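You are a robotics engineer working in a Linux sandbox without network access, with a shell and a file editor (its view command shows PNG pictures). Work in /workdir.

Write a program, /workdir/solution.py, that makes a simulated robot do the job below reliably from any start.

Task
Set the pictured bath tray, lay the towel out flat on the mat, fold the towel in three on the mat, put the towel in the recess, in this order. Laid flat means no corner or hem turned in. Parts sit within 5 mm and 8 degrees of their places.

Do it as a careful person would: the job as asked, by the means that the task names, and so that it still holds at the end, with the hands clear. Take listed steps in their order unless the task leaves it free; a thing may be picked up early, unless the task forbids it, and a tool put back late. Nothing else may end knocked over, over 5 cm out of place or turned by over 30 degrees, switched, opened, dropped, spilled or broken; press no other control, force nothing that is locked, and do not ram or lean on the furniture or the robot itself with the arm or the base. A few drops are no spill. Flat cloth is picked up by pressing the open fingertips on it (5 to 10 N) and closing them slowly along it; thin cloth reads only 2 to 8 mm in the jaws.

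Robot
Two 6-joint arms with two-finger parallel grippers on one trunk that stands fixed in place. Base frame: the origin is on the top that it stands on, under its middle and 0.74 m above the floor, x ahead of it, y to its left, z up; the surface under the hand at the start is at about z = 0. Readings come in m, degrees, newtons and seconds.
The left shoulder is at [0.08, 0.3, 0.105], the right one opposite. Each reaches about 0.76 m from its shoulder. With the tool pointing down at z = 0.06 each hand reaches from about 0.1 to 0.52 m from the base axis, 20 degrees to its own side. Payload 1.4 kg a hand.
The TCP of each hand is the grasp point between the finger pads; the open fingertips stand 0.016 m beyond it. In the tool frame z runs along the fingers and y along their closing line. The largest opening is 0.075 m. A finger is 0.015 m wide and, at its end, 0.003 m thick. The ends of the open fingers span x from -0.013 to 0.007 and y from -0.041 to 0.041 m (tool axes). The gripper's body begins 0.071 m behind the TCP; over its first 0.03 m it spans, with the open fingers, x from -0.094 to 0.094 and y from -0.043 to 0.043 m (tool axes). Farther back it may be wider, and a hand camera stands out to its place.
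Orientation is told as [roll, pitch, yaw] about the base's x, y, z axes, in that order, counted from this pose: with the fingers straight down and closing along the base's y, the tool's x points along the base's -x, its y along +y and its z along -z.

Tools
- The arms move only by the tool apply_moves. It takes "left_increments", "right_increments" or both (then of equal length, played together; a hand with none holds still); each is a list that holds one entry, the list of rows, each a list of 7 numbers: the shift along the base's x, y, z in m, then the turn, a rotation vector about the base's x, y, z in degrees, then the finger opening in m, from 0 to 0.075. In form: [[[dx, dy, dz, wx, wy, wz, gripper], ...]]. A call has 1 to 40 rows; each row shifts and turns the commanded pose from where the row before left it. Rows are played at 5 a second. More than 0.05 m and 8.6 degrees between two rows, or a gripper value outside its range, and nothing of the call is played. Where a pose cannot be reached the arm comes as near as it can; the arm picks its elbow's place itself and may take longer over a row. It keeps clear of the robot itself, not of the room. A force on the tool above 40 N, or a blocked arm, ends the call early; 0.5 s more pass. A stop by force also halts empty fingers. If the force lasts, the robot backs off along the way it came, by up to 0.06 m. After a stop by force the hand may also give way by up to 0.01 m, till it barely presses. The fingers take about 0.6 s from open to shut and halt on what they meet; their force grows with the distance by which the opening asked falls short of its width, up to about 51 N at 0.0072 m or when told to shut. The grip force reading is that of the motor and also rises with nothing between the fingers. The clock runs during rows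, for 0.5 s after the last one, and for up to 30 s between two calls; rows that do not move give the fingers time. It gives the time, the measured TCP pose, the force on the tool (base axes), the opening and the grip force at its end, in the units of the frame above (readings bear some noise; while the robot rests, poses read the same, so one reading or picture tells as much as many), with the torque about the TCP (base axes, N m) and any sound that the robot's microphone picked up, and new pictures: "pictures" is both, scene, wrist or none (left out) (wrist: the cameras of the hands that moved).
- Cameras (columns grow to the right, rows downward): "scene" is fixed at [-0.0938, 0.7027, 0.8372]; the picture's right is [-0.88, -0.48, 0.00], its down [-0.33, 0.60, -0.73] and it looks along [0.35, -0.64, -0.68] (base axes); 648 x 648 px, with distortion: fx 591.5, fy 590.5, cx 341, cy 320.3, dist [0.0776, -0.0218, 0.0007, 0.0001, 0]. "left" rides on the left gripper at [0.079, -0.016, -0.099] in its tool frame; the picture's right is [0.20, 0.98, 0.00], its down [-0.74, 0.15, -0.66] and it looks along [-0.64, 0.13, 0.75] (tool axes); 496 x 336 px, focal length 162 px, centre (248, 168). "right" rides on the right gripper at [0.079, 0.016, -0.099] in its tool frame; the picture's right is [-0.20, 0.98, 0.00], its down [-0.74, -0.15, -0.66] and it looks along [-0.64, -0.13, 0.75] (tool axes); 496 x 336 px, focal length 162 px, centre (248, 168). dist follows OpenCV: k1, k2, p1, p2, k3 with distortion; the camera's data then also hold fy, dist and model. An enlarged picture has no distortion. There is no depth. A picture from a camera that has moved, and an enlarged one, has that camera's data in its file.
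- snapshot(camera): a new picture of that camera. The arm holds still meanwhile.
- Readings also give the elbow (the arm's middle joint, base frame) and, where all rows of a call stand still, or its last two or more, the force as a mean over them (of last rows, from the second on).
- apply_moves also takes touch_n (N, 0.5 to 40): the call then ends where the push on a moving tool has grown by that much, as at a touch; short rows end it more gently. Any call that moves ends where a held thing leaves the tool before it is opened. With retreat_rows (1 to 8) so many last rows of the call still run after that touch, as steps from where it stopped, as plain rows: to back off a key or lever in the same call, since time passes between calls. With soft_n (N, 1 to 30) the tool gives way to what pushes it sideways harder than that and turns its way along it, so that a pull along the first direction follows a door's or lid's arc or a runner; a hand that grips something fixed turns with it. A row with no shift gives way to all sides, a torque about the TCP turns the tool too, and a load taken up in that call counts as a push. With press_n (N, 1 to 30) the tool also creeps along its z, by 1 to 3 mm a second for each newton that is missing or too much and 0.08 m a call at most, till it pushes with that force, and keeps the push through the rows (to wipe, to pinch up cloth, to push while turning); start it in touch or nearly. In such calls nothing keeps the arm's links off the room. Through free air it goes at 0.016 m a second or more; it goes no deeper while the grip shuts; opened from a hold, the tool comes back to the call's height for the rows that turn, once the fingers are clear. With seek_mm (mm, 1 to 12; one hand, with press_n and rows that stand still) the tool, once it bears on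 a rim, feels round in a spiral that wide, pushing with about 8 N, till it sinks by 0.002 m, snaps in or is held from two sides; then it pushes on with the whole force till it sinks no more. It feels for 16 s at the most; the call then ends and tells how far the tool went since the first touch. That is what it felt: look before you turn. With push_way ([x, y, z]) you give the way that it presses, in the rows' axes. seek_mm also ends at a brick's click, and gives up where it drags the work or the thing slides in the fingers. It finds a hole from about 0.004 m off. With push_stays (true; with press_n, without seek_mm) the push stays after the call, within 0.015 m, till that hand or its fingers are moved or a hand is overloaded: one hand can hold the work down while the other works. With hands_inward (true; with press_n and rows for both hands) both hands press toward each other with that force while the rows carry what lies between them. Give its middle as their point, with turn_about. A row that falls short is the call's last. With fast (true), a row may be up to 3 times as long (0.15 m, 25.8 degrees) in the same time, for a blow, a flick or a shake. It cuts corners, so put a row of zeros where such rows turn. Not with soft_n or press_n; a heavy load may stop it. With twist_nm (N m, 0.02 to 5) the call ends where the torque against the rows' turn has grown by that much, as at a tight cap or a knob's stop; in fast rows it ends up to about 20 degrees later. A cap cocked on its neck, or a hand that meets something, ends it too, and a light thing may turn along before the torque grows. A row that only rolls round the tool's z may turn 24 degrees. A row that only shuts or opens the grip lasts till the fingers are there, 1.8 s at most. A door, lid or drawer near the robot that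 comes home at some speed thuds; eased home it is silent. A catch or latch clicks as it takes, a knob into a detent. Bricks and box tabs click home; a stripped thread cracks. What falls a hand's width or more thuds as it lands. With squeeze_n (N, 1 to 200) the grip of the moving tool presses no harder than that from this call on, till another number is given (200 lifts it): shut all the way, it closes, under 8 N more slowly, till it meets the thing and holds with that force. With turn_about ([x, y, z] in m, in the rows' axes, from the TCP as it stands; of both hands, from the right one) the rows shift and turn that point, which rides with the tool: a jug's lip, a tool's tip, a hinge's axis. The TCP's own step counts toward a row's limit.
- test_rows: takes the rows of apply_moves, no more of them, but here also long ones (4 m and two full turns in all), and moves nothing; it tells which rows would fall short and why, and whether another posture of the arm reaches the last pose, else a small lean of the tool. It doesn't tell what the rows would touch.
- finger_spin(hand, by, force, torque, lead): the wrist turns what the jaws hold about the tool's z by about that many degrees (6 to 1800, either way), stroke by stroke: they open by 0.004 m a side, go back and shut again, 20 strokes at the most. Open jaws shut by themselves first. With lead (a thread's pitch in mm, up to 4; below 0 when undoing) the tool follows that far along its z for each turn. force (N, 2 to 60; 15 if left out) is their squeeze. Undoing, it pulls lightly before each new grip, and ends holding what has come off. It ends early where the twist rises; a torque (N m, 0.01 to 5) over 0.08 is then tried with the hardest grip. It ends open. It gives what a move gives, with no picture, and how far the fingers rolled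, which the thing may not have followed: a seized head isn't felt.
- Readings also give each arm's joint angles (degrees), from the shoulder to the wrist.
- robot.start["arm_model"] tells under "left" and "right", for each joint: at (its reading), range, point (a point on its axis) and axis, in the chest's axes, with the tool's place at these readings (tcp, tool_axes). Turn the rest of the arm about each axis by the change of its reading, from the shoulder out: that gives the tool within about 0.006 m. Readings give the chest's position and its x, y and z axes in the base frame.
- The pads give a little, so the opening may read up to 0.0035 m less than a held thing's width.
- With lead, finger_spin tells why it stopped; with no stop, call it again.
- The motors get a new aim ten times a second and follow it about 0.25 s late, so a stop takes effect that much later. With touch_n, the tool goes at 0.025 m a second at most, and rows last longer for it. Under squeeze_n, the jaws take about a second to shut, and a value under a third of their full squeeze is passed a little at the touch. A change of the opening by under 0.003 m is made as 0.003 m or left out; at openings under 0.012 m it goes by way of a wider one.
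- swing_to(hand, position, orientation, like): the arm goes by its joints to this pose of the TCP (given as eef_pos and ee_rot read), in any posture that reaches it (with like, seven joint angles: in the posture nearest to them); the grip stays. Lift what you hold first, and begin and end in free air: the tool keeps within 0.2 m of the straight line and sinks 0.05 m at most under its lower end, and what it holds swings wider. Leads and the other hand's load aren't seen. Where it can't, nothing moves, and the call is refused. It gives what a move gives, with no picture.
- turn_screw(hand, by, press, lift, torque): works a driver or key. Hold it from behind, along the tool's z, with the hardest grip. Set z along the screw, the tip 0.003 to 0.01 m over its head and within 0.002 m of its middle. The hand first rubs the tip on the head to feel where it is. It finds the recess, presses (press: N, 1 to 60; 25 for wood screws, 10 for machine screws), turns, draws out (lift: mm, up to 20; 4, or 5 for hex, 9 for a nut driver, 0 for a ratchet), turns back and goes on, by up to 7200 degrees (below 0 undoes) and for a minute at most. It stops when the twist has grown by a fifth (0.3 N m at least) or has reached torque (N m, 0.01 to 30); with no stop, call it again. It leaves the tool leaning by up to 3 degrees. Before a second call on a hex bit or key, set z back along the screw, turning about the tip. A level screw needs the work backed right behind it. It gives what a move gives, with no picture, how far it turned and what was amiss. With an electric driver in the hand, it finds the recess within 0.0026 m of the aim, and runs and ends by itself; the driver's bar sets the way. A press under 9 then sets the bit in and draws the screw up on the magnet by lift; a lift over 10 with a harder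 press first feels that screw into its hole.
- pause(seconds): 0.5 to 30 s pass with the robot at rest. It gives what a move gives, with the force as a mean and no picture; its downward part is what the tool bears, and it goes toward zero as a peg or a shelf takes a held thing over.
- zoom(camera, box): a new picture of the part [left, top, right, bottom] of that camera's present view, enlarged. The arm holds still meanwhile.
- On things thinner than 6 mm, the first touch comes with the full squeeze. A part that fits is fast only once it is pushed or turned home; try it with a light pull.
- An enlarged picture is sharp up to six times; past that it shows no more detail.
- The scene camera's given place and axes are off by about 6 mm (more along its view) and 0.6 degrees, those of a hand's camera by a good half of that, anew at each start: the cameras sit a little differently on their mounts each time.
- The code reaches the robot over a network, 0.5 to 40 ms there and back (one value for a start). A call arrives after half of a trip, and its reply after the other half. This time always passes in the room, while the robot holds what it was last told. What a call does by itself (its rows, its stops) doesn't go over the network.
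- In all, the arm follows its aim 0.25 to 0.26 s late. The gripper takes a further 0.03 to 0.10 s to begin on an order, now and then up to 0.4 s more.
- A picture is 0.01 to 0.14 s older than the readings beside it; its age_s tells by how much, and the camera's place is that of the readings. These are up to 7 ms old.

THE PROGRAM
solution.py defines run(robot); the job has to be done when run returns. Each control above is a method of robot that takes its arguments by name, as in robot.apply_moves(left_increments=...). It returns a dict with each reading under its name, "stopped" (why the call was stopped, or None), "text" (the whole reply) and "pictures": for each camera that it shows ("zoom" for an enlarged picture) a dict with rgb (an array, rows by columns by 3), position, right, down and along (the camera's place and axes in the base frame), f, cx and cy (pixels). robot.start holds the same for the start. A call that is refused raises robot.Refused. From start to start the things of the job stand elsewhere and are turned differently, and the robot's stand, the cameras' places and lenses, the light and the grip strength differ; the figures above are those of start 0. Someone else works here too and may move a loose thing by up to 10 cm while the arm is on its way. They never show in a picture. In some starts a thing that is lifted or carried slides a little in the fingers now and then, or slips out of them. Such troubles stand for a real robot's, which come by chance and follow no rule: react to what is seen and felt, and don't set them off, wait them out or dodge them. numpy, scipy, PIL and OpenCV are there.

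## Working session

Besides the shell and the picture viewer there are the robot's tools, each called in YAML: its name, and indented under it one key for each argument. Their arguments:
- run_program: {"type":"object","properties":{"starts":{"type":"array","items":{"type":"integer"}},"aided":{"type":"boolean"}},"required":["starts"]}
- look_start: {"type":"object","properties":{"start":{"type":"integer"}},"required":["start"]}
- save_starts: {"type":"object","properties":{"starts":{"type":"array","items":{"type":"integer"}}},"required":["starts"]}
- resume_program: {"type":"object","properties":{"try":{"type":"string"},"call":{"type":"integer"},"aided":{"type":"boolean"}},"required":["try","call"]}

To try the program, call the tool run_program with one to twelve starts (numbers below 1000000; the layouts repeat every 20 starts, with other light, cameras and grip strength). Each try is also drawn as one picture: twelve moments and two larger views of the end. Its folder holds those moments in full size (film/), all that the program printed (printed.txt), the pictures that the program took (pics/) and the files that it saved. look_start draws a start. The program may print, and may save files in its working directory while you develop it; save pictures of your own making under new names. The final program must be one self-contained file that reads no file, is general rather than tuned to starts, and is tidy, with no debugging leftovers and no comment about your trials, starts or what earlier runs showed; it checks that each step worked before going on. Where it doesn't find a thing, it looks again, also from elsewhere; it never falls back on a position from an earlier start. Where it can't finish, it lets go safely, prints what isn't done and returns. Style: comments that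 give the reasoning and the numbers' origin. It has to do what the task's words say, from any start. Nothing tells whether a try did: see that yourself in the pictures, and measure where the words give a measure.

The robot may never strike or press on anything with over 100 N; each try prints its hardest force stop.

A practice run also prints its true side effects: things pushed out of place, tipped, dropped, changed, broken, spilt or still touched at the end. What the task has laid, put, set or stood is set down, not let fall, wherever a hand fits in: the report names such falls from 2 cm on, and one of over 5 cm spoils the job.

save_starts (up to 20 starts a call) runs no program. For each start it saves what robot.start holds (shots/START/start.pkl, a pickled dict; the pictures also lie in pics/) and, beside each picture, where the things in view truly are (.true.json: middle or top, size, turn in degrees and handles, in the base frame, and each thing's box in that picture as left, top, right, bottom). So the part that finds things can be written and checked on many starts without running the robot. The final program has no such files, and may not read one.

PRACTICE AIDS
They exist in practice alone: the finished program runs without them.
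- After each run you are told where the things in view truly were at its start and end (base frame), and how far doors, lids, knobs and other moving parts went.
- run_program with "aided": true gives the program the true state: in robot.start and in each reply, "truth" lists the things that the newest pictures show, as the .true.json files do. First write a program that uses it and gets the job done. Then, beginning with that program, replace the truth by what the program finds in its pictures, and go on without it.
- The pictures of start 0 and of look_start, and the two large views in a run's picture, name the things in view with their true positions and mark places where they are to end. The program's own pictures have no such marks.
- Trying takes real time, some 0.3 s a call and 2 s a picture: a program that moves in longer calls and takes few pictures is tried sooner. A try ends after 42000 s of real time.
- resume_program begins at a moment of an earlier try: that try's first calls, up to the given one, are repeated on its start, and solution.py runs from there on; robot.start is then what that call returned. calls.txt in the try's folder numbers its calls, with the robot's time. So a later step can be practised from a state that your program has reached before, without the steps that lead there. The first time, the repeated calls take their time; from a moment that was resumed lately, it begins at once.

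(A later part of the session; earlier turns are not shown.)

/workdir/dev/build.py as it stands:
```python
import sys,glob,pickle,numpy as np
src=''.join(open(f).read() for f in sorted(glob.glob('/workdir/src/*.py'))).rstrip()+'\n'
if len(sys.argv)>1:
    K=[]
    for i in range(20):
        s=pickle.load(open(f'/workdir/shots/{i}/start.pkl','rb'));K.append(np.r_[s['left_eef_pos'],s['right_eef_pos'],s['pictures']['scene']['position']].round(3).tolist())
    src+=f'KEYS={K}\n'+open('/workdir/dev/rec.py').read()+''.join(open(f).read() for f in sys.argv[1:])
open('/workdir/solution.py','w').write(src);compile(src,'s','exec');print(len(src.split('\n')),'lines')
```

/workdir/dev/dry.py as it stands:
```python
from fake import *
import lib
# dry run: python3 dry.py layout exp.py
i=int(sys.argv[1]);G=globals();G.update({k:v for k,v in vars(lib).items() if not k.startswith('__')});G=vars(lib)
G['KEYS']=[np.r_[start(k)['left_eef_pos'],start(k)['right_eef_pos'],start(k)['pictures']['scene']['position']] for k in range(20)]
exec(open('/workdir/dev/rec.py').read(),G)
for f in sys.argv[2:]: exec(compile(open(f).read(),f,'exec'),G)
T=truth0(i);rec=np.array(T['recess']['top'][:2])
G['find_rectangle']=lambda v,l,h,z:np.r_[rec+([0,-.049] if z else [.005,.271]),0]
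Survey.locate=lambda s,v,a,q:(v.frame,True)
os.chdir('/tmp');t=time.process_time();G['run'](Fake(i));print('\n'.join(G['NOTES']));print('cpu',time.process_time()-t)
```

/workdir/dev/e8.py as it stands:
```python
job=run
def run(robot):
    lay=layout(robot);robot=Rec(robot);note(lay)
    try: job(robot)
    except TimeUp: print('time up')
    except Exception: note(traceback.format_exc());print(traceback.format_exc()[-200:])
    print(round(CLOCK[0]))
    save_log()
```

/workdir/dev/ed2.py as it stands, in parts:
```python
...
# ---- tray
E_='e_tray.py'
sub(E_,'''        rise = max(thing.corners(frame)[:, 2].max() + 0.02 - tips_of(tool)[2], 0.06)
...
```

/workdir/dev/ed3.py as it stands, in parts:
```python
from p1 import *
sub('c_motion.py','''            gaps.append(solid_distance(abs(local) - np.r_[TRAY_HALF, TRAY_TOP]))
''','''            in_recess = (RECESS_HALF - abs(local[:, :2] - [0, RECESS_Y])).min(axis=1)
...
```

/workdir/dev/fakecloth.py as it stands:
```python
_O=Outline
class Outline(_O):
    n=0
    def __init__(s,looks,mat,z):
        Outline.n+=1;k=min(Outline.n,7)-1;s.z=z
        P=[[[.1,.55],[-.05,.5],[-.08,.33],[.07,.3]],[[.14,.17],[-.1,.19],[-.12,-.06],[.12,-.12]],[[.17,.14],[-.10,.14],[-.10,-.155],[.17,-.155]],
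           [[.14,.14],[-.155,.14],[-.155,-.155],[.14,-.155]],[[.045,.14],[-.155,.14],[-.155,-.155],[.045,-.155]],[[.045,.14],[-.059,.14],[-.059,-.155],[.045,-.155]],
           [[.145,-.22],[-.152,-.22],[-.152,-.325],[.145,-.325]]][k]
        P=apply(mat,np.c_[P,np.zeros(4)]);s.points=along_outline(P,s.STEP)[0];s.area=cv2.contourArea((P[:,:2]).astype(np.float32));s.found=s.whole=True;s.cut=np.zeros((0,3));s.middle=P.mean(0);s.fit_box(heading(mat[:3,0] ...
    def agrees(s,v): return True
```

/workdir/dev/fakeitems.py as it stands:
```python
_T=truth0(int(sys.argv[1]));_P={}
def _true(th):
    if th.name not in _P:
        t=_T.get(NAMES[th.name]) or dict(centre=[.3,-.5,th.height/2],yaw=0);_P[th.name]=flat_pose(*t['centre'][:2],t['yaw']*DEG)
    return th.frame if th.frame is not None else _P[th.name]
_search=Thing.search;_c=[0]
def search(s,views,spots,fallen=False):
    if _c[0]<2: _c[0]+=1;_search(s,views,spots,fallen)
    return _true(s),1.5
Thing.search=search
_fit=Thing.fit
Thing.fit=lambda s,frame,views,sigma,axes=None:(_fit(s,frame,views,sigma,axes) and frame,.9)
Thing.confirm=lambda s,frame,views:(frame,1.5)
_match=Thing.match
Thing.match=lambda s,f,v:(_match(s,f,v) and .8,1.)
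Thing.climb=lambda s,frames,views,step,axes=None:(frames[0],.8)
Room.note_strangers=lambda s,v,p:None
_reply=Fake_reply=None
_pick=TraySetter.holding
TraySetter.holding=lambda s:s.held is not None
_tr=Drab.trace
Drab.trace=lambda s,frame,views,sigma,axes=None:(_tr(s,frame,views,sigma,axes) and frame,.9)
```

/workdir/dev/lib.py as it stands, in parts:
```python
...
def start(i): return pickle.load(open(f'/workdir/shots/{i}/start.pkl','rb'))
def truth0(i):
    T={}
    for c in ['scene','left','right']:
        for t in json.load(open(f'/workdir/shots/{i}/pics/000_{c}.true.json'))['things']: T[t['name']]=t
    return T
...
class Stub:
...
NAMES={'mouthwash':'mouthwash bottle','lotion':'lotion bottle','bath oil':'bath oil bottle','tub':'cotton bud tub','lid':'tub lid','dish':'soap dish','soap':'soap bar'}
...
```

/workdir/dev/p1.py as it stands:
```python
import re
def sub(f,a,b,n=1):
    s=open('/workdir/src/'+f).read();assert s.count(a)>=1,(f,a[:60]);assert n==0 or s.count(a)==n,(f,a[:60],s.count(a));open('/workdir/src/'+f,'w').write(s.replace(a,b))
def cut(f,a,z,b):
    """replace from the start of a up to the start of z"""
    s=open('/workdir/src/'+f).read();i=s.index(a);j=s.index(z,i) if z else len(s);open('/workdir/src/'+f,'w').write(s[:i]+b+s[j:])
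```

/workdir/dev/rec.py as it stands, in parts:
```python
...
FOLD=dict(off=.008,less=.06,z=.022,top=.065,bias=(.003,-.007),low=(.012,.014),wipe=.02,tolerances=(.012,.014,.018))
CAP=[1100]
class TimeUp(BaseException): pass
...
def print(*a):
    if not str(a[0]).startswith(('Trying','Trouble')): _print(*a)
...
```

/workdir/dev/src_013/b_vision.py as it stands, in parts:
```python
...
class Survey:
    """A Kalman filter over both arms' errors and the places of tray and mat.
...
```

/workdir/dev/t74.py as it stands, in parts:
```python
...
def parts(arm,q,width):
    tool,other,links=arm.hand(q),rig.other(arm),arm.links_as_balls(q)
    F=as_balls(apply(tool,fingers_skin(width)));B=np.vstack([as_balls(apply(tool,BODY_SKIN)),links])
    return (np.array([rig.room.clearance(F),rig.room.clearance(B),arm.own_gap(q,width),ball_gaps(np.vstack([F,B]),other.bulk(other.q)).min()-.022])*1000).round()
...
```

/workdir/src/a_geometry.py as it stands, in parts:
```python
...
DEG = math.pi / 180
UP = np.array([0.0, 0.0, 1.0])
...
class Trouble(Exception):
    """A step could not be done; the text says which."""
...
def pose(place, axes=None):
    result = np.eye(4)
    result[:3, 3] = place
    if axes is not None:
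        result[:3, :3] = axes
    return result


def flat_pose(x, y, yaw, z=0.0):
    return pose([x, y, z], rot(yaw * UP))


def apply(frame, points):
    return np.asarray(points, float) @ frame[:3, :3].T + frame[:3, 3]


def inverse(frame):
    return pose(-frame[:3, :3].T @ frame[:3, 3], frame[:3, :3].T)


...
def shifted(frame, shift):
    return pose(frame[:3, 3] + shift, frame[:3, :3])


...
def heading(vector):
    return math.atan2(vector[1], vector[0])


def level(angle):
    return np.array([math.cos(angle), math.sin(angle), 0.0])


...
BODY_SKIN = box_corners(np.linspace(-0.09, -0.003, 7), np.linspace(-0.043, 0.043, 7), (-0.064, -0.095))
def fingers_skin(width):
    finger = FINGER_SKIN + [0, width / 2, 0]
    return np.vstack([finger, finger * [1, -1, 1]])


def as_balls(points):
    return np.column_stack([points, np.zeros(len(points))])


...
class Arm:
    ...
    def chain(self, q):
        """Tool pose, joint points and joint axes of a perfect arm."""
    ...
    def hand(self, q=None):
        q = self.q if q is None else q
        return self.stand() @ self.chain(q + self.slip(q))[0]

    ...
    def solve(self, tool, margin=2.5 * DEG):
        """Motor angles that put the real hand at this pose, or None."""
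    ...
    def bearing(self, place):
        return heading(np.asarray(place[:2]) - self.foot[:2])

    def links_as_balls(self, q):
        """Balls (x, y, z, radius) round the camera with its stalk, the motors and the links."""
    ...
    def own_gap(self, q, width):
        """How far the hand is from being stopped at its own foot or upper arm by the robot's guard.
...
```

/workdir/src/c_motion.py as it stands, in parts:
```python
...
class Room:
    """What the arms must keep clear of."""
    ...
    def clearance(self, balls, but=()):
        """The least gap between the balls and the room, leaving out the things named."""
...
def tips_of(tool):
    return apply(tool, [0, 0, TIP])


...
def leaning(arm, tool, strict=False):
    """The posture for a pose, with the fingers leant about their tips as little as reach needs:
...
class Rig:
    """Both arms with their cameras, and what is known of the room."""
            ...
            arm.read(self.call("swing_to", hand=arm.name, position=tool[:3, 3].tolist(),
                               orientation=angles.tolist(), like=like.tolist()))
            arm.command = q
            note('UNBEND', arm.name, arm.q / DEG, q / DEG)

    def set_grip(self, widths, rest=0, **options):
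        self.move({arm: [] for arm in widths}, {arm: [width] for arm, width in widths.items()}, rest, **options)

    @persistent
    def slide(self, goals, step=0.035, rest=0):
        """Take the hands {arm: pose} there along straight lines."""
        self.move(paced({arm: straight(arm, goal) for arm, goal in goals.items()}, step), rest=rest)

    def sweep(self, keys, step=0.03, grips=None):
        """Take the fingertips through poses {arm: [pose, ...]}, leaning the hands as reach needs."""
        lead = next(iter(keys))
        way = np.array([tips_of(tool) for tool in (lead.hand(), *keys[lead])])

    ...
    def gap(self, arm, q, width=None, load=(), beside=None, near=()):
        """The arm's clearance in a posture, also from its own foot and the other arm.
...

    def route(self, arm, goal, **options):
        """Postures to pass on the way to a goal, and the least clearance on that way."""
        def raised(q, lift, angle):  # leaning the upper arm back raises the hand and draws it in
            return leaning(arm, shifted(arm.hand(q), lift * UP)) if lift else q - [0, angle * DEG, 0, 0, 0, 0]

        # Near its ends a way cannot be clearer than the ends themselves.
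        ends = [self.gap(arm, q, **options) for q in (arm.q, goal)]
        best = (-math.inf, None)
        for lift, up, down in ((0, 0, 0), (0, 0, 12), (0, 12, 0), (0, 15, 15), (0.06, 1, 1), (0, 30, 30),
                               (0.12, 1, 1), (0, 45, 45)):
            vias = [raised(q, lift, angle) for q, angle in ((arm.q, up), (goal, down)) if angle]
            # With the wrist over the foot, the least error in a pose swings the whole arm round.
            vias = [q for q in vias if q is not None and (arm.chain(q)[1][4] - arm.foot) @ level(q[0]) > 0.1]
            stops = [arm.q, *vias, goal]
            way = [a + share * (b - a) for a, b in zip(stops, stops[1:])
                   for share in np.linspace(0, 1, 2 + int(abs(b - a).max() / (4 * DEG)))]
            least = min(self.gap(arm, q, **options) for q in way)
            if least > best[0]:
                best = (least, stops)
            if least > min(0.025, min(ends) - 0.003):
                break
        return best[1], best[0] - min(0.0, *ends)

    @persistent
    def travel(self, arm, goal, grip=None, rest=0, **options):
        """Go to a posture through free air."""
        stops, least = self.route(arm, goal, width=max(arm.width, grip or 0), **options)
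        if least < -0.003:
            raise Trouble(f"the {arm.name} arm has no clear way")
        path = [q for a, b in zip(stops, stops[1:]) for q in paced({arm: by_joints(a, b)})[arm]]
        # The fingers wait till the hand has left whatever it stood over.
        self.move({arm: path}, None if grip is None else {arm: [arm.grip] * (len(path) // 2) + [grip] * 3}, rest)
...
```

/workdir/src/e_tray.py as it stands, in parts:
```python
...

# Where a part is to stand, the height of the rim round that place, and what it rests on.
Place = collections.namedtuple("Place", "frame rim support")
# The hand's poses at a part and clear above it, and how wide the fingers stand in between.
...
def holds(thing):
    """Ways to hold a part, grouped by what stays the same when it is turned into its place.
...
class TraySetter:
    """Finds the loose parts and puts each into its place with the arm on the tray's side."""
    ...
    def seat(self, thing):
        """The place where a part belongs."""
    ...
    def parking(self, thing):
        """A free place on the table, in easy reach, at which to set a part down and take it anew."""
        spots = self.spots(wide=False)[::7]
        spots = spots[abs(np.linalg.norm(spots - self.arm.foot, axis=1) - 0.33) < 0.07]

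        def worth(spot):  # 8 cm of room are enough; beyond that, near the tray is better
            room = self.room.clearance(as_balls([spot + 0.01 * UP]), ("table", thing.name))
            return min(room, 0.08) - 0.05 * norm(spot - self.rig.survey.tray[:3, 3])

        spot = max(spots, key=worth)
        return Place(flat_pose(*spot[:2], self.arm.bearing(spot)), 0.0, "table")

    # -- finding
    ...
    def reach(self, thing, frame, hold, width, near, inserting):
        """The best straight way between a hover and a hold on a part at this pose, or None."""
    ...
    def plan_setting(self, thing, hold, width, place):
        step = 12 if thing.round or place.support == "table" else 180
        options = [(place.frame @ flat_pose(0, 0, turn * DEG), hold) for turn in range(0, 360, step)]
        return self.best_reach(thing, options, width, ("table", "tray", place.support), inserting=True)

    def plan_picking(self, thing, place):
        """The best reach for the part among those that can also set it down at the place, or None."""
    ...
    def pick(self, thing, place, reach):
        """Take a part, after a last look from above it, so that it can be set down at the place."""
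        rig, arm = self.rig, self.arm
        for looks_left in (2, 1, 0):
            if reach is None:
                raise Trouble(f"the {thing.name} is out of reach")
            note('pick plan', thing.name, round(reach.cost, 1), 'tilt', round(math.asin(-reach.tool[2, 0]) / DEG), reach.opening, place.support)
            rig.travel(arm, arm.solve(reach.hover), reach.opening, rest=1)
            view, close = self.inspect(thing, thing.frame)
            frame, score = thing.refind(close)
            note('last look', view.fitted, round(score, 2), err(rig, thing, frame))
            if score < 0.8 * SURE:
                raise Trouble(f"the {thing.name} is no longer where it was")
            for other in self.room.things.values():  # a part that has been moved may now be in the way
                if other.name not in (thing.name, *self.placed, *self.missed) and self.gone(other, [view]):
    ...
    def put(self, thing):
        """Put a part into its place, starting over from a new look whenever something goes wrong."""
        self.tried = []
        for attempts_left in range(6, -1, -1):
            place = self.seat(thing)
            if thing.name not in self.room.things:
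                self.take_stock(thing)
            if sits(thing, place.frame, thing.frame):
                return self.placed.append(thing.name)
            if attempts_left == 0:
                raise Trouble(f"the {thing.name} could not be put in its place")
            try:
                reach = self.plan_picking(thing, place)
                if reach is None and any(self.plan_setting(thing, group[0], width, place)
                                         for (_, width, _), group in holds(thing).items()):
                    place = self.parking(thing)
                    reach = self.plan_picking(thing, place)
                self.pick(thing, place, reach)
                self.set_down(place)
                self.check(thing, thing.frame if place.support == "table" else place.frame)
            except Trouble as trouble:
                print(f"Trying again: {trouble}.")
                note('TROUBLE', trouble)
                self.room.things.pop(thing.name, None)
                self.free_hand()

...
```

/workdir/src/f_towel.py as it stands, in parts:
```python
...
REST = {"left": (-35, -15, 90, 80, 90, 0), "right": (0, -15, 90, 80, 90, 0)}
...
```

```bash
cd /workdir/dev; grep -n "dish" /tmp/a | cut -c1-200 | head -30; cat t63.py; cat t54.py
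```

```text
10:[18 36s] stock 3 dish 1.5 err(0,0,0) tilt 0/0 yaw 0
61:[133 130s] pick plan dish 0.0 tilt 0 0.075 table
70:[156 146s] CHECK dish 0 True 1.8 [0. 0. 0.] err(68,60,-1) tilt 0/0 yaw 30 [0.237, -0.511, 0.009]
71:[156 146s] pick plan dish 0.0 tilt 0 0.075 table
80:[179 159s] CHECK dish 0 True 1.8 [0. 0. 0.] err(68,60,-1) tilt 0/0 yaw 30 [0.237, -0.511, 0.009]
81:[179 159s] pick plan dish 0.0 tilt 14 0.075 table
90:[202 172s] CHECK dish 0 True 1.8 [0. 0. 0.] err(68,60,-1) tilt 0/0 yaw 30 [0.237, -0.511, 0.009]
91:[202 172s] pick plan dish 0.5 tilt 0 0.075 table
100:[225 185s] CHECK dish 0 True 1.8 [0. 0. 0.] err(68,60,-1) tilt 0/0 yaw 30 [0.237, -0.511, 0.009]
101:[225 185s] pick plan dish 0.0 tilt 28 0.075 table
110:[248 199s] CHECK dish 0 True 1.8 [0. 0. 0.] err(68,60,-1) tilt 0/0 yaw 30 [0.237, -0.511, 0.009]
111:[248 199s] pick plan dish 0.5 tilt 14 0.075 table
120:[271 212s] CHECK dish 0 True 1.8 [0. 0. 0.] err(68,60,-1) tilt 0/0 yaw 30 [0.237, -0.511, 0.009]
121:[271 212s] FAILED the dish could not be put in its place
122:[273 215s] FAILED the soap has no dish to go on
123:[281 224s] pick plan dish 0.0 tilt 0 0.075 table
132:[304 240s] CHECK dish 0 True 1.8 [0. 0. 0.] err(68,60,-1) tilt 0/0 yaw 30 [0.237, -0.511, 0.009]
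133:[304 240s] pick plan dish 0.0 tilt 14 0.075 table
142:[327 254s] CHECK dish 0 True 1.8 [0. 0. 0.] err(68,60,-1) tilt 0/0 yaw 30 [0.237, -0.511, 0.009]
143:[327 254s] pick plan dish 0.5 tilt 0 0.075 table
152:[350 267s] CHECK dish 0 True 1.8 [0. 0. 0.] err(68,60,-1) tilt 0/0 yaw 30 [0.237, -0.511, 0.009]
153:[350 267s] pick plan dish 0.0 tilt 28 0.075 table
162:[373 281s] CHECK dish 0 True 1.8 [0. 0. 0.] err(68,60,-1) tilt 0/0 yaw 30 [0.237, -0.511, 0.009]
163:[373 281s] pick plan dish 0.5 tilt 14 0.075 table
172:[396 294s] CHECK dish 0 True 1.8 [0. 0. 0.] err(68,60,-1) tilt 0/0 yaw 30 [0.237, -0.511, 0.009]
173:[396 294s] pick plan dish 0.3 tilt -14 0.075 table
182:[419 310s] CHECK dish 0 True 1.8 [0. 0. 0.] err(68,60,-1) tilt 0/0 yaw -78 [0.237, -0.511, 0.009]
183:[419 310s] FAILED the dish could not be put in its place
184:[421 312s] FAILED the soap has no dish to go on
185:[429 324s] pick plan dish 0.4 tilt -35 0.075 tray
from lib import *
st=Stub();st.start=start(13);rig=Rig(st);rig.survey=Survey(rig.arms,[.305,-.235,0],[.31,.085,0]);rig.room=Room(rig.survey)
s=TraySetter(rig);arm=rig.right;rig.left.q=np.radians(REST['left']);own=arm.own_gap;arm.own_gap=lambda q:1
for n in ('mouthwash','lotion','bath oil','tub','lid'):
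    th=s.parts[n];th.frame=s.seat(th).frame;s.placed.append(n);rig.room.things[n]=th
for n in('dish','soap'):
  th=s.parts[n];p=s.seat(th);print(n,th.half,th.height)
  for tilt in (-70,-63,-56,-49,-42,-35,-28,-14,0):
   for spin in (0,90):
    width=2*th.half[0 if spin else 1]
    if width>.065: continue
    axes=tool_axes(spin*DEG,tilt*DEG);hold=pose([0,0,HOLD_HEIGHT[n]]-axes@bearing_edge(tilt*DEG),axes);out=[]
    for turn in (0,180):
        fr=p.frame@flat_pose(0,0,turn*DEG);tool=fr@hold;q=arm.solve(tool,4*DEG)
        if q is None: continue
        r=s.reach(th,fr,hold,width,("table","tray",p.support),True)
        out.append(f'{turn}: q{(q/DEG).round()} own {own(q):.3f} gap {rig.gap(arm,q,width+.009,[apply(inverse(hold),th.skin)],near=("table","tray",n,p.support)):.3f} {r and (round(r.cost,1),(r.hover-r.tool)[:3,3].round(2))}')
    if out: print(tilt,spin,*out)
  th.frame=p.frame;s.placed.append(n);rig.room.things[n]=th
from t52 import *
import lib
for d in D:
    rig,s,V=scene(d);out=[]
    for mode in (0,1):
        if mode: rig.room.note_strangers(V,s.spots(wide=True))
        things=dict(rig.room.things);frames={n:t.frame for n,t in s.parts.items()};s.placed=[];row=[];t0=time.time()
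        for th in s.parts.values():
            p=s.seat(th);r=s.plan_picking(th,p);row.append('  -' if r is None else '%.1f'%r.cost)
            th.frame=p.frame;s.placed.append(th.name)
        for n,t in s.parts.items(): t.frame=frames[n]
        out.append(' '.join(row)+' %2.0fs'%(time.time()-t0))
    print(d['run'].ljust(12),' | '.join(out),flush=True)
```

```bash
cd /workdir/dev; sed -n 185,215p /tmp/a | cut -c1-170; cat > t63.py <<'E'
from lib import *
st=Stub();st.start=start(13);rig=Rig(st);rig.survey=Survey(rig.arms,[.305,-.235,0],[.31,.085,0]);rig.room=Room(rig.survey)
s=TraySetter(rig);arm=rig.right;rig.left.q=np.radians(REST['left'])
for n in ('mouthwash','lotion','bath oil','tub','lid'):
    th=s.parts[n];th.frame=s.seat(th).frame;s.placed.append(n);rig.room.things[n]=th
for n in('dish','soap'):
  th=s.parts[n];p=s.seat(th);print(n,th.half,th.height)
  for (tilt,width,sg),group in holds(th).items():
    hold=group[0];out=[]
    for turn in (0,180):
        fr=p.frame@flat_pose(0,0,turn*DEG);tool=fr@hold;q=arm.solve(tool,4*DEG)
        if q is None: continue
        r=s.reach(th,fr,hold,width,("table","tray",p.support),True)
        g=rig.gap(arm,q,width+.009,[apply(inverse(hold),th.skin)],near=("table","tray",n,p.support))
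        if g>-.01: out.append(f'{turn}: q{(q/DEG).round()} own {arm.own_gap(q,width+.009):.3f} gap {g:.3f} {r and (round(r.cost,1),(r.hover-r.tool)[:3,3].round(2))}')
    if out: print(tilt,round(width,3),sg,*out)
  th.frame=p.frame;s.placed.append(n);rig.room.things[n]=th
E
python3 t63.py
```

```text
[429 324s] pick plan dish 0.4 tilt -35 0.075 tray
[432 331s] last look True 1.8 err(68,60,-1) tilt 0/0 yaw -78
[435 335s] gripped 0.004 0.05 err(68,60,-1) tilt 0/0 yaw -78
[438 336s] held True 0.9 at [ 305.2 -451.1   39. ] moved [0. 0. 0.] err(68,60,39) tilt 0/0 yaw -78
[438 336s] TROUBLE the right arm has no clear way
[440 336s] held True 0.9 at [ 305.2 -451.1   39. ] moved [0. 0. 0.] err(68,60,39) tilt 0/0 yaw -78
[443 337s] held True 0.9 at [ 305. -451.   16.] moved [0. 0. 0.] err(68,60,16) tilt 0/0 yaw -66
[446 339s] held True 0.9 at [ 305. -451.    3.] moved [0. 0. 0.] err(68,60,3) tilt 0/0 yaw -66
[449 340s] held True 0.9 at [ 305.2 -451.3    0.1] moved [0. 0. 0.] err(68,60,0) tilt 0/0 yaw -66
[449 340s] probe [ 0.2 -0.3  0.1] 0.1 0.0 drift [0. 0. 0.] [0, 0, 0]
[450 341s] down -1.0 [0, 0, 0]
[458 351s] stock 3 soap 1.5 err(0,0,-0) tilt 0/0 yaw 0
[458 351s] stock 3 dish 1.5 err(68,60,-1) tilt 0/0 yaw -66
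[458 351s] pick plan dish 0.3 tilt -35 0.075 tray
[461 355s] last look True 1.8 err(68,60,-1) tilt 0/0 yaw -66
[464 358s] gripped 0.004 0.05 err(68,60,-1) tilt 0/0 yaw -66
[467 360s] held True 0.9 at [ 305.2 -451.3   39. ] moved [0. 0. 0.] err(68,60,39) tilt 0/0 yaw -66
[467 360s] TROUBLE the right arm has no clear way
[469 360s] held True 0.9 at [ 305.2 -451.3   39. ] moved [0. 0. 0.] err(68,60,39) tilt 0/0 yaw -66
[472 361s] held True 0.9 at [ 305. -451.   16.] moved [0. 0. 0.] err(68,60,16) tilt 0/0 yaw -66
[475 362s] held True 0.9 at [ 305. -451.    3.] moved [0. 0. 0.] err(68,60,3) tilt 0/0 yaw -66
[478 363s] held True 0.9 at [ 305.2 -451.3    0.1] moved [0. 0. 0.] err(68,60,0) tilt 0/0 yaw -66
[478 363s] probe [ 0.2 -0.3  0.1] 0.1 0.0 drift [0. 0. 0.] [0, 0, 0]
[479 364s] down -1.0 [0, 0, 0]
[487 375s] stock 3 soap 1.5 err(0,0,-0) tilt 0/0 yaw 0
[487 375s] stock 3 dish 1.5 err(68,60,-1) tilt 0/0 yaw -66
[487 375s] pick plan dish 0.8 tilt -35 0.075 tray
[490 378s] last look True 1.8 err(68,60,-1) tilt 0/0 yaw -66
[493 382s] gripped 0.004 0.05 err(68,60,-1) tilt 0/0 yaw -66
[496 383s] held True 0.9 at [ 305.2 -451.3   39. ] moved [0. 0. 0.] err(68,60,39) tilt 0/0 yaw -66
[496 383s] TROUBLE the right arm has no clear way
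dish [0.036 0.025] 0.018
-56 0.05 0.0 180: q[-58.  23. 136.  73.  64.  19.] own 0.020 gap 0.001 None
-49 0.05 0.0 0: q[ 55.  13. 141.  70. 116. -25.] own 0.001 gap 0.001 None 180: q[-57.  15. 138.  71.  66.  23.] own 0.014 gap 0.014 (np.float64(2.0), array([0.  , 0.  , 0.04]))
-42 0.05 0.0 0: q[ 52.   4. 143.  69. 114. -30.] own 0.002 gap 0.002 None 180: q[-55.   7. 140.  70.  67.  27.] own 0.008 gap 0.008 (np.float64(2.3), array([0.  , 0.  , 0.04]))
-35 0.05 0.0 0: q[ 49.  -4. 144.  68. 112. -35.] own -0.002 gap -0.002 None 180: q[-52.  -1. 142.  69.  69.  32.] own 0.003 gap 0.003 (np.float64(2.7), array([0.  , 0.  , 0.06]))
-28 0.05 0.0 0: q[ 45. -12. 146.  67. 109. -41.] own -0.004 gap -0.004 None 180: q[-49.  -9. 143.  68.  72.  38.] own -0.001 gap -0.001 None
-21 0.05 0.0 0: q[ 40. -20. 147.  67. 106. -48.] own -0.005 gap -0.005 None 180: q[-44. -17. 145.  67.  75.  44.] own -0.004 gap -0.004 None
-14 0.05 0.0 0: q[ 34. -27. 147.  67. 102. -55.] own -0.007 gap -0.007 None 180: q[-39. -24. 146.  67.  79.  51.] own -0.005 gap -0.005 None
-7 0.05 0.0 0: q[ 27. -32. 148.  67.  96. -63.] own -0.009 gap -0.009 None 180: q[-32. -29. 147.  66.  84.  57.] own -0.008 gap -0.008 None
0 0.05 0.0 180: q[-25. -34. 147.  67.  90.  65.] own -0.009 gap -0.009 None
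21 0.05 0.0 0: q[ -13.  -35.  146.   73.   70. -104.] own -0.010 gap -0.010 None
-14 0.004 1.0 180: q[  8.  -9. 136.  67.  88.   8.] own 0.002 gap -0.010 None
-14 0.004 -1.0 180: q[-12.  -8. 136.  66.  93. -12.] own -0.009 gap -0.010 None
-7 0.004 1.0 180: q[  9. -16. 139.  64.  89.   9.] own -0.004 gap -0.008 None
0 0.004 1.0 180: q[ 10. -24. 142.  62.  90.  10.] own -0.010 gap -0.010 None
soap [0.028 0.018] 0.021
-56 0.035 0.0 0: q[ 56.  18. 138.  75. 117. -20.] own -0.001 gap -0.001 None 180: q[-58.  20. 135.  77.  64.  19.] own 0.021 gap 0.015 (np.float64(1.9), array([0.  , 0.  , 0.04]))
-49 0.035 0.0 0: q[ 55.  10. 140.  74. 116. -25.] own 0.003 gap 0.003 (np.float64(2.8), array([0.  , 0.  , 0.04])) 180: q[-57.  12. 137.  75.  66.  23.] own 0.017 gap 0.017 (np.float64(1.9), array([0.  , 0.  , 0.04]))
-42 0.035 0.0 0: q[ 52.   2. 141.  73. 114. -30.] own 0.008 gap 0.008 (np.float64(2.5), array([0.  , 0.  , 0.03])) 180: q[-55.   4. 138.  74.  67.  27.] own 0.013 gap 0.013 (np.float64(1.8), array([0.  , 0.  , 0.03]))
-35 0.035 0.0 0: q[ 49.  -6. 142.  72. 112. -35.] own 0.007 gap 0.007 (np.float64(2.4), array([0.  , 0.  , 0.04])) 180: q[-52.  -3. 140.  72.  69.  32.] own 0.010 gap 0.010 (np.float64(1.8), array([0.  , 0.  , 0.04]))
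-28 0.035 0.0 0: q[ 45. -14. 143.  71. 109. -41.] own 0.005 gap 0.005 (np.float64(2.6), array([0.  , 0.  , 0.04])) 180: q[-49. -11. 141.  71.  72.  38.] own 0.008 gap 0.008 (np.float64(2.1), array([0.  , 0.  , 0.04]))
-21 0.035 0.0 0: q[ 40. -21. 144.  71. 106. -48.] own 0.004 gap 0.004 (np.float64(2.9), array([0.  , 0.  , 0.03])) 180: q[-44. -18. 143.  71.  75.  44.] own 0.006 gap 0.006 (np.float64(2.4), array([0.  , 0.  , 0.03]))
-14 0.035 0.0 0: q[ 34. -28. 145.  71. 102. -55.] own 0.002 gap 0.002 (np.float64(3.0), array([0.  , 0.  , 0.06])) 180: q[-39. -25. 143.  70.  79.  51.] own 0.004 gap 0.004 (np.float64(2.4), array([0.  , 0.  , 0.06]))
-7 0.035 0.0 0: q[ 27. -32. 145.  71.  96. -63.] own 0.001 gap 0.001 None 180: q[-32. -30. 144.  70.  84.  57.] own 0.003 gap 0.003 (np.float64(2.8), array([0.  , 0.  , 0.06]))
0 0.035 0.0 0: q[ 19. -36. 145.  71.  90. -71.] own -0.000 gap -0.000 None 180: q[-25. -34. 144.  70.  90.  65.] own 0.001 gap 0.001 None
7 0.035 0.0 0: q[  9. -38. 145.  72.  83. -81.] own -0.001 gap -0.001 None 180: q[-16. -37. 144.  71.  97.  74.] own -0.001 gap -0.001 None
14 0.035 0.0 0: q[ -1. -38. 144.  74.  76. -91.] own -0.001 gap -0.001 None 180: q[ -6. -38. 144.  72. 104.  84.] own -0.002 gap -0.002 None
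21 0.035 0.0 0: q[ -13.  -35.  143.   77.   70. -104.] own -0.000 gap -0.000 None 180: q[  6. -37. 144.  75. 111.  96.] own -0.002 gap -0.002 None
28 0.035 0.0 180: q[ 17. -33. 143.  78. 117. 109.] own -0.000 gap -0.000 None
-35 0.055 0.0 180: q[ -2.  12. 124.  79.  91.  -1.] own 0.014 gap -0.006 None
-28 0.055 0.0 180: q[ -2.   5. 127.  76.  91.  -2.] own 0.008 gap -0.006 None
-21 0.055 0.0 180: q[ -2.  -3. 131.  73.  91.  -2.] own 0.002 gap -0.004 None
-14 0.055 0.0 180: q[ -2. -11. 134.  70.  91.  -2.] own -0.006 gap -0.006 None
```

```bash
cd /workdir/dev; cat > ed4.py <<'E'
from p1 import *
sub('e_tray.py','''# Where a part is to stand, the height of the rim round that place, and what it rests on.
Place = collections.namedtuple("Place", "frame rim support")''','''# Where a part is to stand, the height of the rim round that place, what it rests on, and
# whether it may stand there turned any way, even if it is not round.
Place = collections.namedtuple("Place", "frame rim support any_turn", defaults=[False])''')
sub('e_tray.py','''        """A free place on the table, in easy reach, at which to set a part down and take it anew."""''','''        """A free place on the table, in easy reach, at which to set a part down."""''')
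sub('e_tray.py','''        return Place(flat_pose(*spot[:2], self.arm.bearing(spot)), 0.0, "table")
''','''        return Place(flat_pose(*spot[:2], self.arm.bearing(spot)), 0.0, "table", any_turn=True)

    def stopover(self, thing, place):
        """Where and how to park a part so that it can be taken anew with a hold that suits its place."""
        parked, options = copy.copy(thing), []
        spot = self.parking(thing).frame
        for turn in range(0, 180, 180 if thing.round else 30):
            parked.frame = spot @ flat_pose(0, 0, turn * DEG)
            if onward := self.plan_picking(parked, place):
                options.append((onward.cost, parked.frame))
        if not options:
            raise Trouble(f"the {thing.name}'s place is out of reach")
        return Place(min(options, key=lambda option: option[0])[1], 0.0, "table")
''')
sub('e_tray.py','''step = 12 if thing.round or place.support == "table" else 180''','''step = 12 if thing.round or place.any_turn else 180''')
sub('e_tray.py','''                if reach is None and any(self.plan_setting(thing, group[0], width, place)
                                         for (_, width, _), group in holds(thing).items()):
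                    place = self.parking(thing)
''','''                if reach is None:
                    place = self.stopover(thing, place)
''')
E
python3 ed4.py
cat > t75.py <<'E'
from lib import *
rng=np.random.default_rng(int(sys.argv[1]))
st=Stub();st.start=start(13);rig=Rig(st);rig.survey=Survey(rig.arms,[.305,-.235,0],[.31,.085,0]);rig.room=Room(rig.survey)
arm=rig.right;rig.left.q=np.radians(REST['left'])
def parts(arm,q,width,load):
    tool,other,links=arm.hand(q),rig.other(arm),arm.links_as_balls(q)
    F=as_balls(apply(tool,np.vstack([fingers_skin(width),load])));B=np.vstack([as_balls(apply(tool,BODY_SKIN)),links])
    return (np.array([rig.room.clearance(F,('table',)),rig.room.clearance(B),arm.own_gap(q,width)])*1000).round()
for trial in range(int(sys.argv[2])):
  s=TraySetter(rig);rig.room.things={}
  arm.error=arm.ERROR_SIGMA*rng.normal(size=21)*(.9 if trial else 0);arm.error[6:10]=abs(arm.error[6:10])
  for n in ('mouthwash','lotion','bath oil','tub','lid'):
    th=s.parts[n];th.frame=s.seat(th).frame;s.placed.append(n);rig.room.things[n]=th
  T=truth0(13)
  for n in('dish','soap'):
    t=T[NAMES[n]];s.parts[n].frame=flat_pose(*t['centre'][:2],t['yaw']*DEG);rig.room.things[n]=s.parts[n]
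  out=[]
  for n in('dish','soap'):
    th=s.parts[n];p=s.seat(th);t0=time.time();r=s.plan_picking(th,p);tag='direct'
    try:
        if r is None: th.frame=s.stopover(th,p).frame;r=s.plan_picking(th,p);tag='via %.0f'%(heading(th.frame[:3,0])/DEG)
        grasp=inverse(r.tool)@th.frame;del rig.room.things[n];arm.q=arm.solve(shifted(r.tool,.04*UP));arm.width=r.width
        if arm.q is None: arm.q=arm.solve(r.hover)
        r2=s.plan_setting(th,inverse(grasp),r.width,p);goal=arm.solve(shifted(r2.tool,(p.rim-p.frame[2,3]+.016)*UP));load=apply(grasp,th.skin)
        stops,least=rig.route(arm,goal,load=[load],near=('table',))
        out.append(f'{n} {tag} tilt {math.asin(-r.tool[2,0])/DEG:.0f} cost {r.cost:.1f} {r2.cost:.1f} least {least*1000:.0f} n{len(stops)} {time.time()-t0:.0f}s')
        if len(sys.argv)>3:
            for a,b in zip(stops,stops[1:]):
                for sh in np.linspace(0,1,7): q=a+sh*(b-a);print((q/DEG).round(),parts(arm,q,arm.width,load),tips_of(arm.hand(q)))
    except Trouble as e: out.append(str(e))
    th.frame=p.frame;s.placed.append(n);rig.room.things[n]=th
  print((arm.error[:6]/DEG).round(),' | '.join(out),flush=True)
E
python3 t75.py 0 1 v
```

```text
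[-57.  20. 108.  68.  59.  60.] [ 53.  66. 148.] [ 0.308 -0.447  0.052]
[-57.  15. 108.  68.  59.  60.] [ 64.  88. 148.] [ 0.31  -0.45   0.073]
[-57.  10. 108.  68.  59.  60.] [ 78. 107. 148.] [ 0.311 -0.451  0.095]
[-57.   5. 108.  68.  59.  60.] [ 92. 109. 148.] [ 0.311 -0.451  0.116]
[-57.   0. 108.  68.  59.  60.] [ 99. 110. 148.] [ 0.31  -0.45   0.137]
[-57.  -5. 108.  68.  59.  60.] [123. 111. 148.] [ 0.308 -0.447  0.158]
[-57. -10. 108.  68.  59.  60.] [139. 112. 148.] [ 0.305 -0.442  0.179]
[-57. -10. 108.  68.  59.  60.] [139. 112. 148.] [ 0.305 -0.442  0.179]
[-56. -14. 114.  69.  61.  55.] [ 83. 112. 129.] [ 0.286 -0.419  0.165]
[-55. -18. 119.  70.  62.  51.] [ 52. 112. 105.] [ 0.266 -0.397  0.15 ]
[-55. -22. 124.  72.  64.  46.] [ 26. 112.  81.] [ 0.246 -0.375  0.134]
[-54. -26. 129.  73.  66.  42.] [  6. 111.  58.] [ 0.225 -0.355  0.118]
[-53. -31. 134.  74.  68.  37.] [ -5. 110.  36.] [ 0.204 -0.336  0.101]
[-52. -35. 139.  75.  69.  32.] [16. 99. 12.] [ 0.182 -0.318  0.084]
[-52. -35. 139.  75.  69.  32.] [16. 99. 12.] [ 0.182 -0.318  0.084]
[-52. -30. 139.  75.  69.  32.] [ 18. 107.  11.] [ 0.181 -0.316  0.078]
[-52. -25. 139.  75.  69.  32.] [20. 82. 10.] [ 0.179 -0.314  0.072]
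[-52. -20. 139.  75.  69.  32.] [20. 61. 10.] [ 0.177 -0.312  0.067]
[-52. -15. 139.  75.  69.  32.] [19. 52. 10.] [ 0.175 -0.309  0.062]
[-52. -10. 139.  75.  69.  32.] [17. 46.  9.] [ 0.173 -0.306  0.057]
[-52.  -5. 139.  75.  69.  32.] [16. 40.  9.] [ 0.17  -0.302  0.052]
[-107.    1.  121.   70.   83.   30.] [122. 108.  43.] [ 0.05  -0.478  0.052]
[-96.  -4. 124.  71.  82.  33.] [ 90. 113.  30.] [ 0.092 -0.462  0.058]
[-84.  -8. 127.  72.  82.  37.] [ 60. 111.  30.] [ 0.126 -0.437  0.062]
[-73. -13. 130.  73.  81.  40.] [ 36. 110.  37.] [ 0.151 -0.406  0.065]
[-62. -17. 133.  74.  80.  44.] [ 19. 109.  33.] [ 0.167 -0.372  0.066]
[-50. -22. 136.  75.  80.  47.] [18. 73. 23.] [ 0.173 -0.336  0.065]
[-39. -26. 139.  76.  79.  51.] [16. 48. 14.] [ 0.17  -0.301  0.063]
[ 0. -0.  0.  0. -0.  0.] dish via 58 tilt -35 cost 0.3 2.7 least -2 n4 25s | soap direct tilt -14 cost 0.2 2.4 least 14 n2 2s
```

```bash
cd /workdir/dev; cat > ed5.py <<'E'
from p1 import *
cut('c_motion.py','        def raised(q, lift, angle):','            # With the wrist over the foot','''        def leant_back(q, angle):  # leaning the upper arm back raises the hand and draws it in
            return q - [0, angle * DEG, 0, 0, 0, 0]

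        def lifted(q, way):
            return leaning(arm, shifted(arm.hand(q), way * UP))

        def withdrawn(q, way):
            return leaning(arm, arm.hand(q) @ pose([0, 0, -way]))

        # Near its ends a way cannot be clearer than the ends themselves.
        ends = [self.gap(arm, q, **options) for q in (arm.q, goal)]
        best = (-math.inf, None)
        for detour, *sizes in ((leant_back, 0, 0), (leant_back, 0, 12), (leant_back, 12, 0), (leant_back, 15, 15),
                               (lifted, 0.06, 0.06), (leant_back, 30, 30), (lifted, 0.12, 0.12), (withdrawn, 0, 0.1),
                               (withdrawn, 0.1, 0.1), (leant_back, 45, 45)):
            vias = [detour(q, size) for q, size in zip((arm.q, goal), sizes) if size]
''')
E
python3 ed5.py; python3 t75.py 0 1 v | tail -32; (python3 t75.py 1 6 > /tmp/a & python3 t75.py 2 6 > /tmp/b; wait); tail -n5 /tmp/a;tail -n5 /tmp/b
```

```text
[-57.  20. 108.  68.  59.  60.] [ 53.  66. 148.] [ 0.308 -0.447  0.052]
[-59.  19. 106.  71.  59.  58.] [ 67.  79. 148.] [ 0.304 -0.457  0.066]
[-60.  18. 104.  73.  58.  56.] [ 81.  91. 148.] [ 0.3   -0.466  0.079]
[-62.  18. 102.  75.  58.  54.] [ 96. 104. 145.] [ 0.295 -0.475  0.093]
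[-64.  17.  99.  78.  58.  51.] [110. 106. 140.] [ 0.29  -0.482  0.107]
[-66.  16.  97.  80.  58.  49.] [124. 106. 134.] [ 0.284 -0.49   0.12 ]
[-67.  15.  95.  83.  58.  47.] [137. 107. 128.] [ 0.278 -0.496  0.134]
[-67.  15.  95.  83.  58.  47.] [137. 107. 128.] [ 0.278 -0.496  0.134]
[-65.  12. 102.  82.  60.  45.] [104. 108. 124.] [ 0.268 -0.462  0.12 ]
[-62.   9. 109.  80.  62.  42.] [ 67. 109. 107.] [ 0.255 -0.428  0.106]
[-60.   5. 117.  79.  64.  40.] [ 36. 106.  85.] [ 0.239 -0.395  0.092]
[-57.   2. 124.  78.  66.  37.] [ 9. 93. 60.] [ 0.219 -0.363  0.078]
[-55.  -1. 131.  76.  68.  35.] [ 4. 66. 36.] [ 0.196 -0.332  0.065]
[-52.  -5. 139.  75.  69.  32.] [16. 40.  9.] [ 0.17  -0.302  0.052]
[-107.    1.  121.   70.   83.   30.] [122. 108.  43.] [ 0.05  -0.478  0.052]
[-96.  -4. 124.  71.  82.  33.] [ 90. 113.  30.] [ 0.092 -0.462  0.058]
[-84.  -8. 127.  72.  82.  37.] [ 60. 111.  30.] [ 0.126 -0.437  0.062]
[-73. -13. 130.  73.  81.  40.] [ 36. 110.  37.] [ 0.151 -0.406  0.065]
[-62. -17. 133.  74.  80.  44.] [ 19. 109.  33.] [ 0.167 -0.372  0.066]
[-50. -22. 136.  75.  80.  47.] [18. 73. 23.] [ 0.173 -0.336  0.065]
[-39. -26. 139.  76.  79.  51.] [16. 48. 14.] [ 0.17  -0.301  0.063]
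[ 0. -0.  0.  0. -0.  0.] dish via 58 tilt -35 cost 0.3 2.7 least 1 n3 33s | soap direct tilt -14 cost 0.2 2.4 least 14 n2 2s
[-1.  3.  2. -6. -4. -0.] dish via 28 tilt -28 cost 0.4 3.0 least -9 n3 24s | soap direct tilt -14 cost 0.4 2.9 least 12 n3 2s
[-0. -2. -0.  0.  0. -1.] dish via 58 tilt -35 cost 0.3 1.8 least 0 n3 26s | soap direct tilt -7 cost 0.1 1.6 least 16 n2 3s
[-2.  0. -1.  1.  2. -4.] dish direct tilt -14 cost 0.3 2.7 least 12 n2 3s | soap direct tilt -0 cost 0.1 1.4 least 16 n2 3s
[ 2.  2. -1. -0.  1.  1.] dish via 28 tilt -42 cost 0.7 2.9 least -3 n3 27s | soap direct tilt -28 cost 0.5 2.6 least 15 n2 3s
[ 1. -2. -3.  4. -0. -2.] dish via 28 tilt -42 cost 0.7 2.9 least -1 n4 28s | soap direct tilt -21 cost 0.2 2.6 least 10 n2 2s
[ 0.  1.  1. -2.  2.  5.] dish via 58 tilt -35 cost 0.4 2.5 least 1 n3 24s | soap direct tilt -0 cost 0.1 2.3 least 16 n3 2s
[-2. -2. -1.  2. -1.  3.] dish via 58 tilt -35 cost 0.3 2.4 least -5 n4 32s | soap direct tilt -0 cost 0.1 1.6 least 16 n3 3s
[-0.  1. -2. -3. -5.  3.] the dish's place is out of reach | soap direct tilt -21 cost 0.4 3.5 least 8 n3 2s
[-2. -0. -2.  0.  3. -2.] dish via 58 tilt -35 cost 0.3 2.5 least 0 n3 28s | soap direct tilt -21 cost 0.3 1.7 least 16 n2 2s
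[ 6.  1. -1.  4. -2.  2.] dish direct tilt -7 cost 0.0 2.2 least 12 n4 2s | soap direct tilt -0 cost 0.1 1.1 least 16 n4 2s
```

```bash
cd /workdir/dev; cat > ed6.py <<'E'
from p1 import *
cut('c_motion.py','    def route(self, arm, goal','    @persistent\n    def travel(self','''    def route(self, arm, goal, **options):
        """Postures to pass on the way to a goal, and the least clearance on that way."""
        def raised(q, lift, angle):  # leaning the upper arm back raises the hand and draws it in
            return leaning(arm, shifted(arm.hand(q), lift * UP)) if lift else q - [0, angle * DEG, 0, 0, 0, 0]

        def usable(q):  # with the wrist over the foot, the least error in a pose swings the whole arm round
            return q is not None and arm.solve(arm.hand(q)) is not None and (arm.chain(q)[1][4] - arm.foot) @ level(q[0]) > 0.1

        def consider(vias):
            stops, gaps = [arm.q, *filter(usable, vias), goal], []
            for a, b in zip(stops, stops[1:]):
                for share in np.linspace(0, 1, 2 + int(abs(b - a).max() / (4 * DEG))):
                    gaps.append(self.gap(arm, a + share * (b - a), **options))
                    if gaps[-1] <= best[1]:
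                        return best
            return stops, min(gaps)

        # Near its ends a way cannot be clearer than the ends themselves.
        at_ends, best = min(self.gap(arm, q, **options) for q in (arm.q, goal)), (None, -math.inf)
        for lift, up, down in ((0, 0, 0), (0, 0, 12), (0, 12, 0), (0, 15, 15), (0.06, 1, 1), (0, 30, 30),
                               (0.12, 1, 1), (0, 45, 45)):
            if best[1] < min(0.025, at_ends - 0.003):
                best = consider([raised(q, lift, angle) for q, angle in ((arm.q, up), (goal, down)) if angle])
        # Where the way leads round something rather than over it, its stops are varied at random.
        for shake in np.random.default_rng(0).normal(0, 9 * DEG, (120, 2, 6)):
            if best[1] < min(0.012, at_ends - 0.003):
                vias = best[0][1:-1] or [(arm.q + goal) / 2]
                best = consider([via + step for via, step in zip(vias, shake)])
        return best[0], best[1] - min(0.0, at_ends)

''')
E
python3 ed6.py; python3 t75.py 0 1 v | tail -32; (python3 t75.py 1 6 > /tmp/a & python3 t75.py 2 6 > /tmp/b; wait); tail -n5 /tmp/a;tail -n5 /tmp/b
```

```text
[-57.  20. 108.  68.  59.  60.] [ 53.  66. 148.] [ 0.308 -0.447  0.052]
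[-61.  13. 109.  66.  58.  59.] [ 85.  93. 150.] [ 0.3   -0.47   0.079]
[-65.   6. 110.  64.  58.  58.] [116. 110. 151.] [ 0.289 -0.491  0.106]
[-69.  -1. 111.  63.  58.  58.] [146. 112. 153.] [ 0.276 -0.508  0.134]
[-73.  -8. 111.  61.  57.  57.] [175. 113. 152.] [ 0.26  -0.521  0.163]
[-78. -15. 112.  59.  57.  56.] [202. 113. 150.] [ 0.243 -0.529  0.191]
[-82. -22. 113.  57.  57.  55.] [225. 111. 148.] [ 0.225 -0.533  0.219]
[-82. -22. 113.  57.  57.  55.] [225. 111. 148.] [ 0.225 -0.533  0.219]
[-77. -20. 117.  60.  59.  51.] [170. 112. 134.] [ 0.234 -0.503  0.173]
[-72. -17. 122.  63.  61.  47.] [114. 112. 113.] [ 0.237 -0.466  0.134]
[-67. -14. 126.  66.  63.  44.] [ 63. 112.  88.] [ 0.232 -0.425  0.101]
[-62. -11. 130.  69.  65.  40.] [ 28. 103.  63.] [ 0.219 -0.382  0.076]
[-57.  -8. 134.  72.  67.  36.] [ 4. 71. 36.] [ 0.198 -0.34   0.06 ]
[-52.  -5. 139.  75.  69.  32.] [16. 40.  9.] [ 0.17  -0.302  0.052]
[-107.    1.  121.   70.   83.   30.] [122. 108.  43.] [ 0.05  -0.478  0.052]
[-96.  -4. 124.  71.  82.  33.] [ 90. 113.  30.] [ 0.092 -0.462  0.058]
[-84.  -8. 127.  72.  82.  37.] [ 60. 111.  30.] [ 0.126 -0.437  0.062]
[-73. -13. 130.  73.  81.  40.] [ 36. 110.  37.] [ 0.151 -0.406  0.065]
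[-62. -17. 133.  74.  80.  44.] [ 19. 109.  33.] [ 0.167 -0.372  0.066]
[-50. -22. 136.  75.  80.  47.] [18. 73. 23.] [ 0.173 -0.336  0.065]
[-39. -26. 139.  76.  79.  51.] [16. 48. 14.] [ 0.17  -0.301  0.063]
[ 0. -0.  0.  0. -0.  0.] dish via 58 tilt -35 cost 0.3 2.7 least 7 n3 30s | soap direct tilt -14 cost 0.2 2.4 least 14 n2 2s
[-1.  3.  2. -6. -4. -0.] dish via 28 tilt -28 cost 0.4 3.0 least 9 n3 20s | soap direct tilt -14 cost 0.4 2.9 least 12 n3 2s
[-0. -2. -0.  0.  0. -1.] dish via 58 tilt -35 cost 0.3 1.8 least 11 n3 29s | soap direct tilt -7 cost 0.1 1.6 least 16 n2 3s
[-2.  0. -1.  1.  2. -4.] dish direct tilt -14 cost 0.3 2.7 least 12 n2 4s | soap direct tilt -0 cost 0.1 1.4 least 16 n2 3s
[ 2.  2. -1. -0.  1.  1.] dish via 28 tilt -42 cost 0.7 2.9 least 6 n3 34s | soap direct tilt -28 cost 0.5 2.6 least 15 n2 3s
[ 1. -2. -3.  4. -0. -2.] dish via 28 tilt -42 cost 0.7 2.9 least 4 n4 36s | soap direct tilt -21 cost 0.2 2.6 least 10 n2 2s
[ 0.  1.  1. -2.  2.  5.] dish via 58 tilt -35 cost 0.4 2.5 least 11 n3 24s | soap direct tilt -0 cost 0.1 2.3 least 16 n3 2s
[-2. -2. -1.  2. -1.  3.] dish via 58 tilt -35 cost 0.3 2.4 least 11 n4 32s | soap direct tilt -0 cost 0.1 1.6 least 16 n3 3s
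[-0.  1. -2. -3. -5.  3.] the dish's place is out of reach | soap direct tilt -21 cost 0.4 3.5 least 8 n3 3s
[-2. -0. -2.  0.  3. -2.] dish via 58 tilt -35 cost 0.3 2.5 least 9 n3 34s | soap direct tilt -21 cost 0.3 1.7 least 16 n2 2s
[ 6.  1. -1.  4. -2.  2.] dish direct tilt -7 cost 0.0 2.2 least 12 n4 1s | soap direct tilt -0 cost 0.1 1.1 least 16 n4 2s
```

```bash
cd /workdir/dev; (timeout 500 python3 dry.py 13 /workdir/dev/e8.py /workdir/dev/fakecloth.py /workdir/dev/fakeitems.py > /tmp/a 2>&1 & timeout 500 python3 dry.py 9 /workdir/dev/e8.py /workdir/dev/fakecloth.py /workdir/dev/fakeitems.py > /tmp/b 2>&1; wait); for f in a b; do grep -i "trouble\|error\|cpu\|UNRE\|FAILED\|done\|plan dish" /tmp/$f | cut -c1-200 | head -20; echo; done; cd ..; sed -i 's/^CAP=\[1100\]/CAP=[1300]/' dev/rec.py; python3 dev/build.py dev/e8.py
```

```text
[133 130s] pick plan dish 0.0 tilt 0 0.075 table
[156 149s] pick plan dish 0.3 tilt -35 0.075 tray
[208 196s] TRAY DONE ['mouthwash', 'lotion', 'bath oil', 'tub', 'lid', 'dish', 'soap']
[358 412s] TOWEL DONE True
cpu 62.238554651

[133 123s] pick plan dish 0.0 tilt 0 0.075 tray
[185 176s] TRAY DONE ['mouthwash', 'lotion', 'bath oil', 'tub', 'lid', 'dish', 'soap']
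[327 388s] TOWEL DONE True
cpu 43.399403667

2922 lines
```

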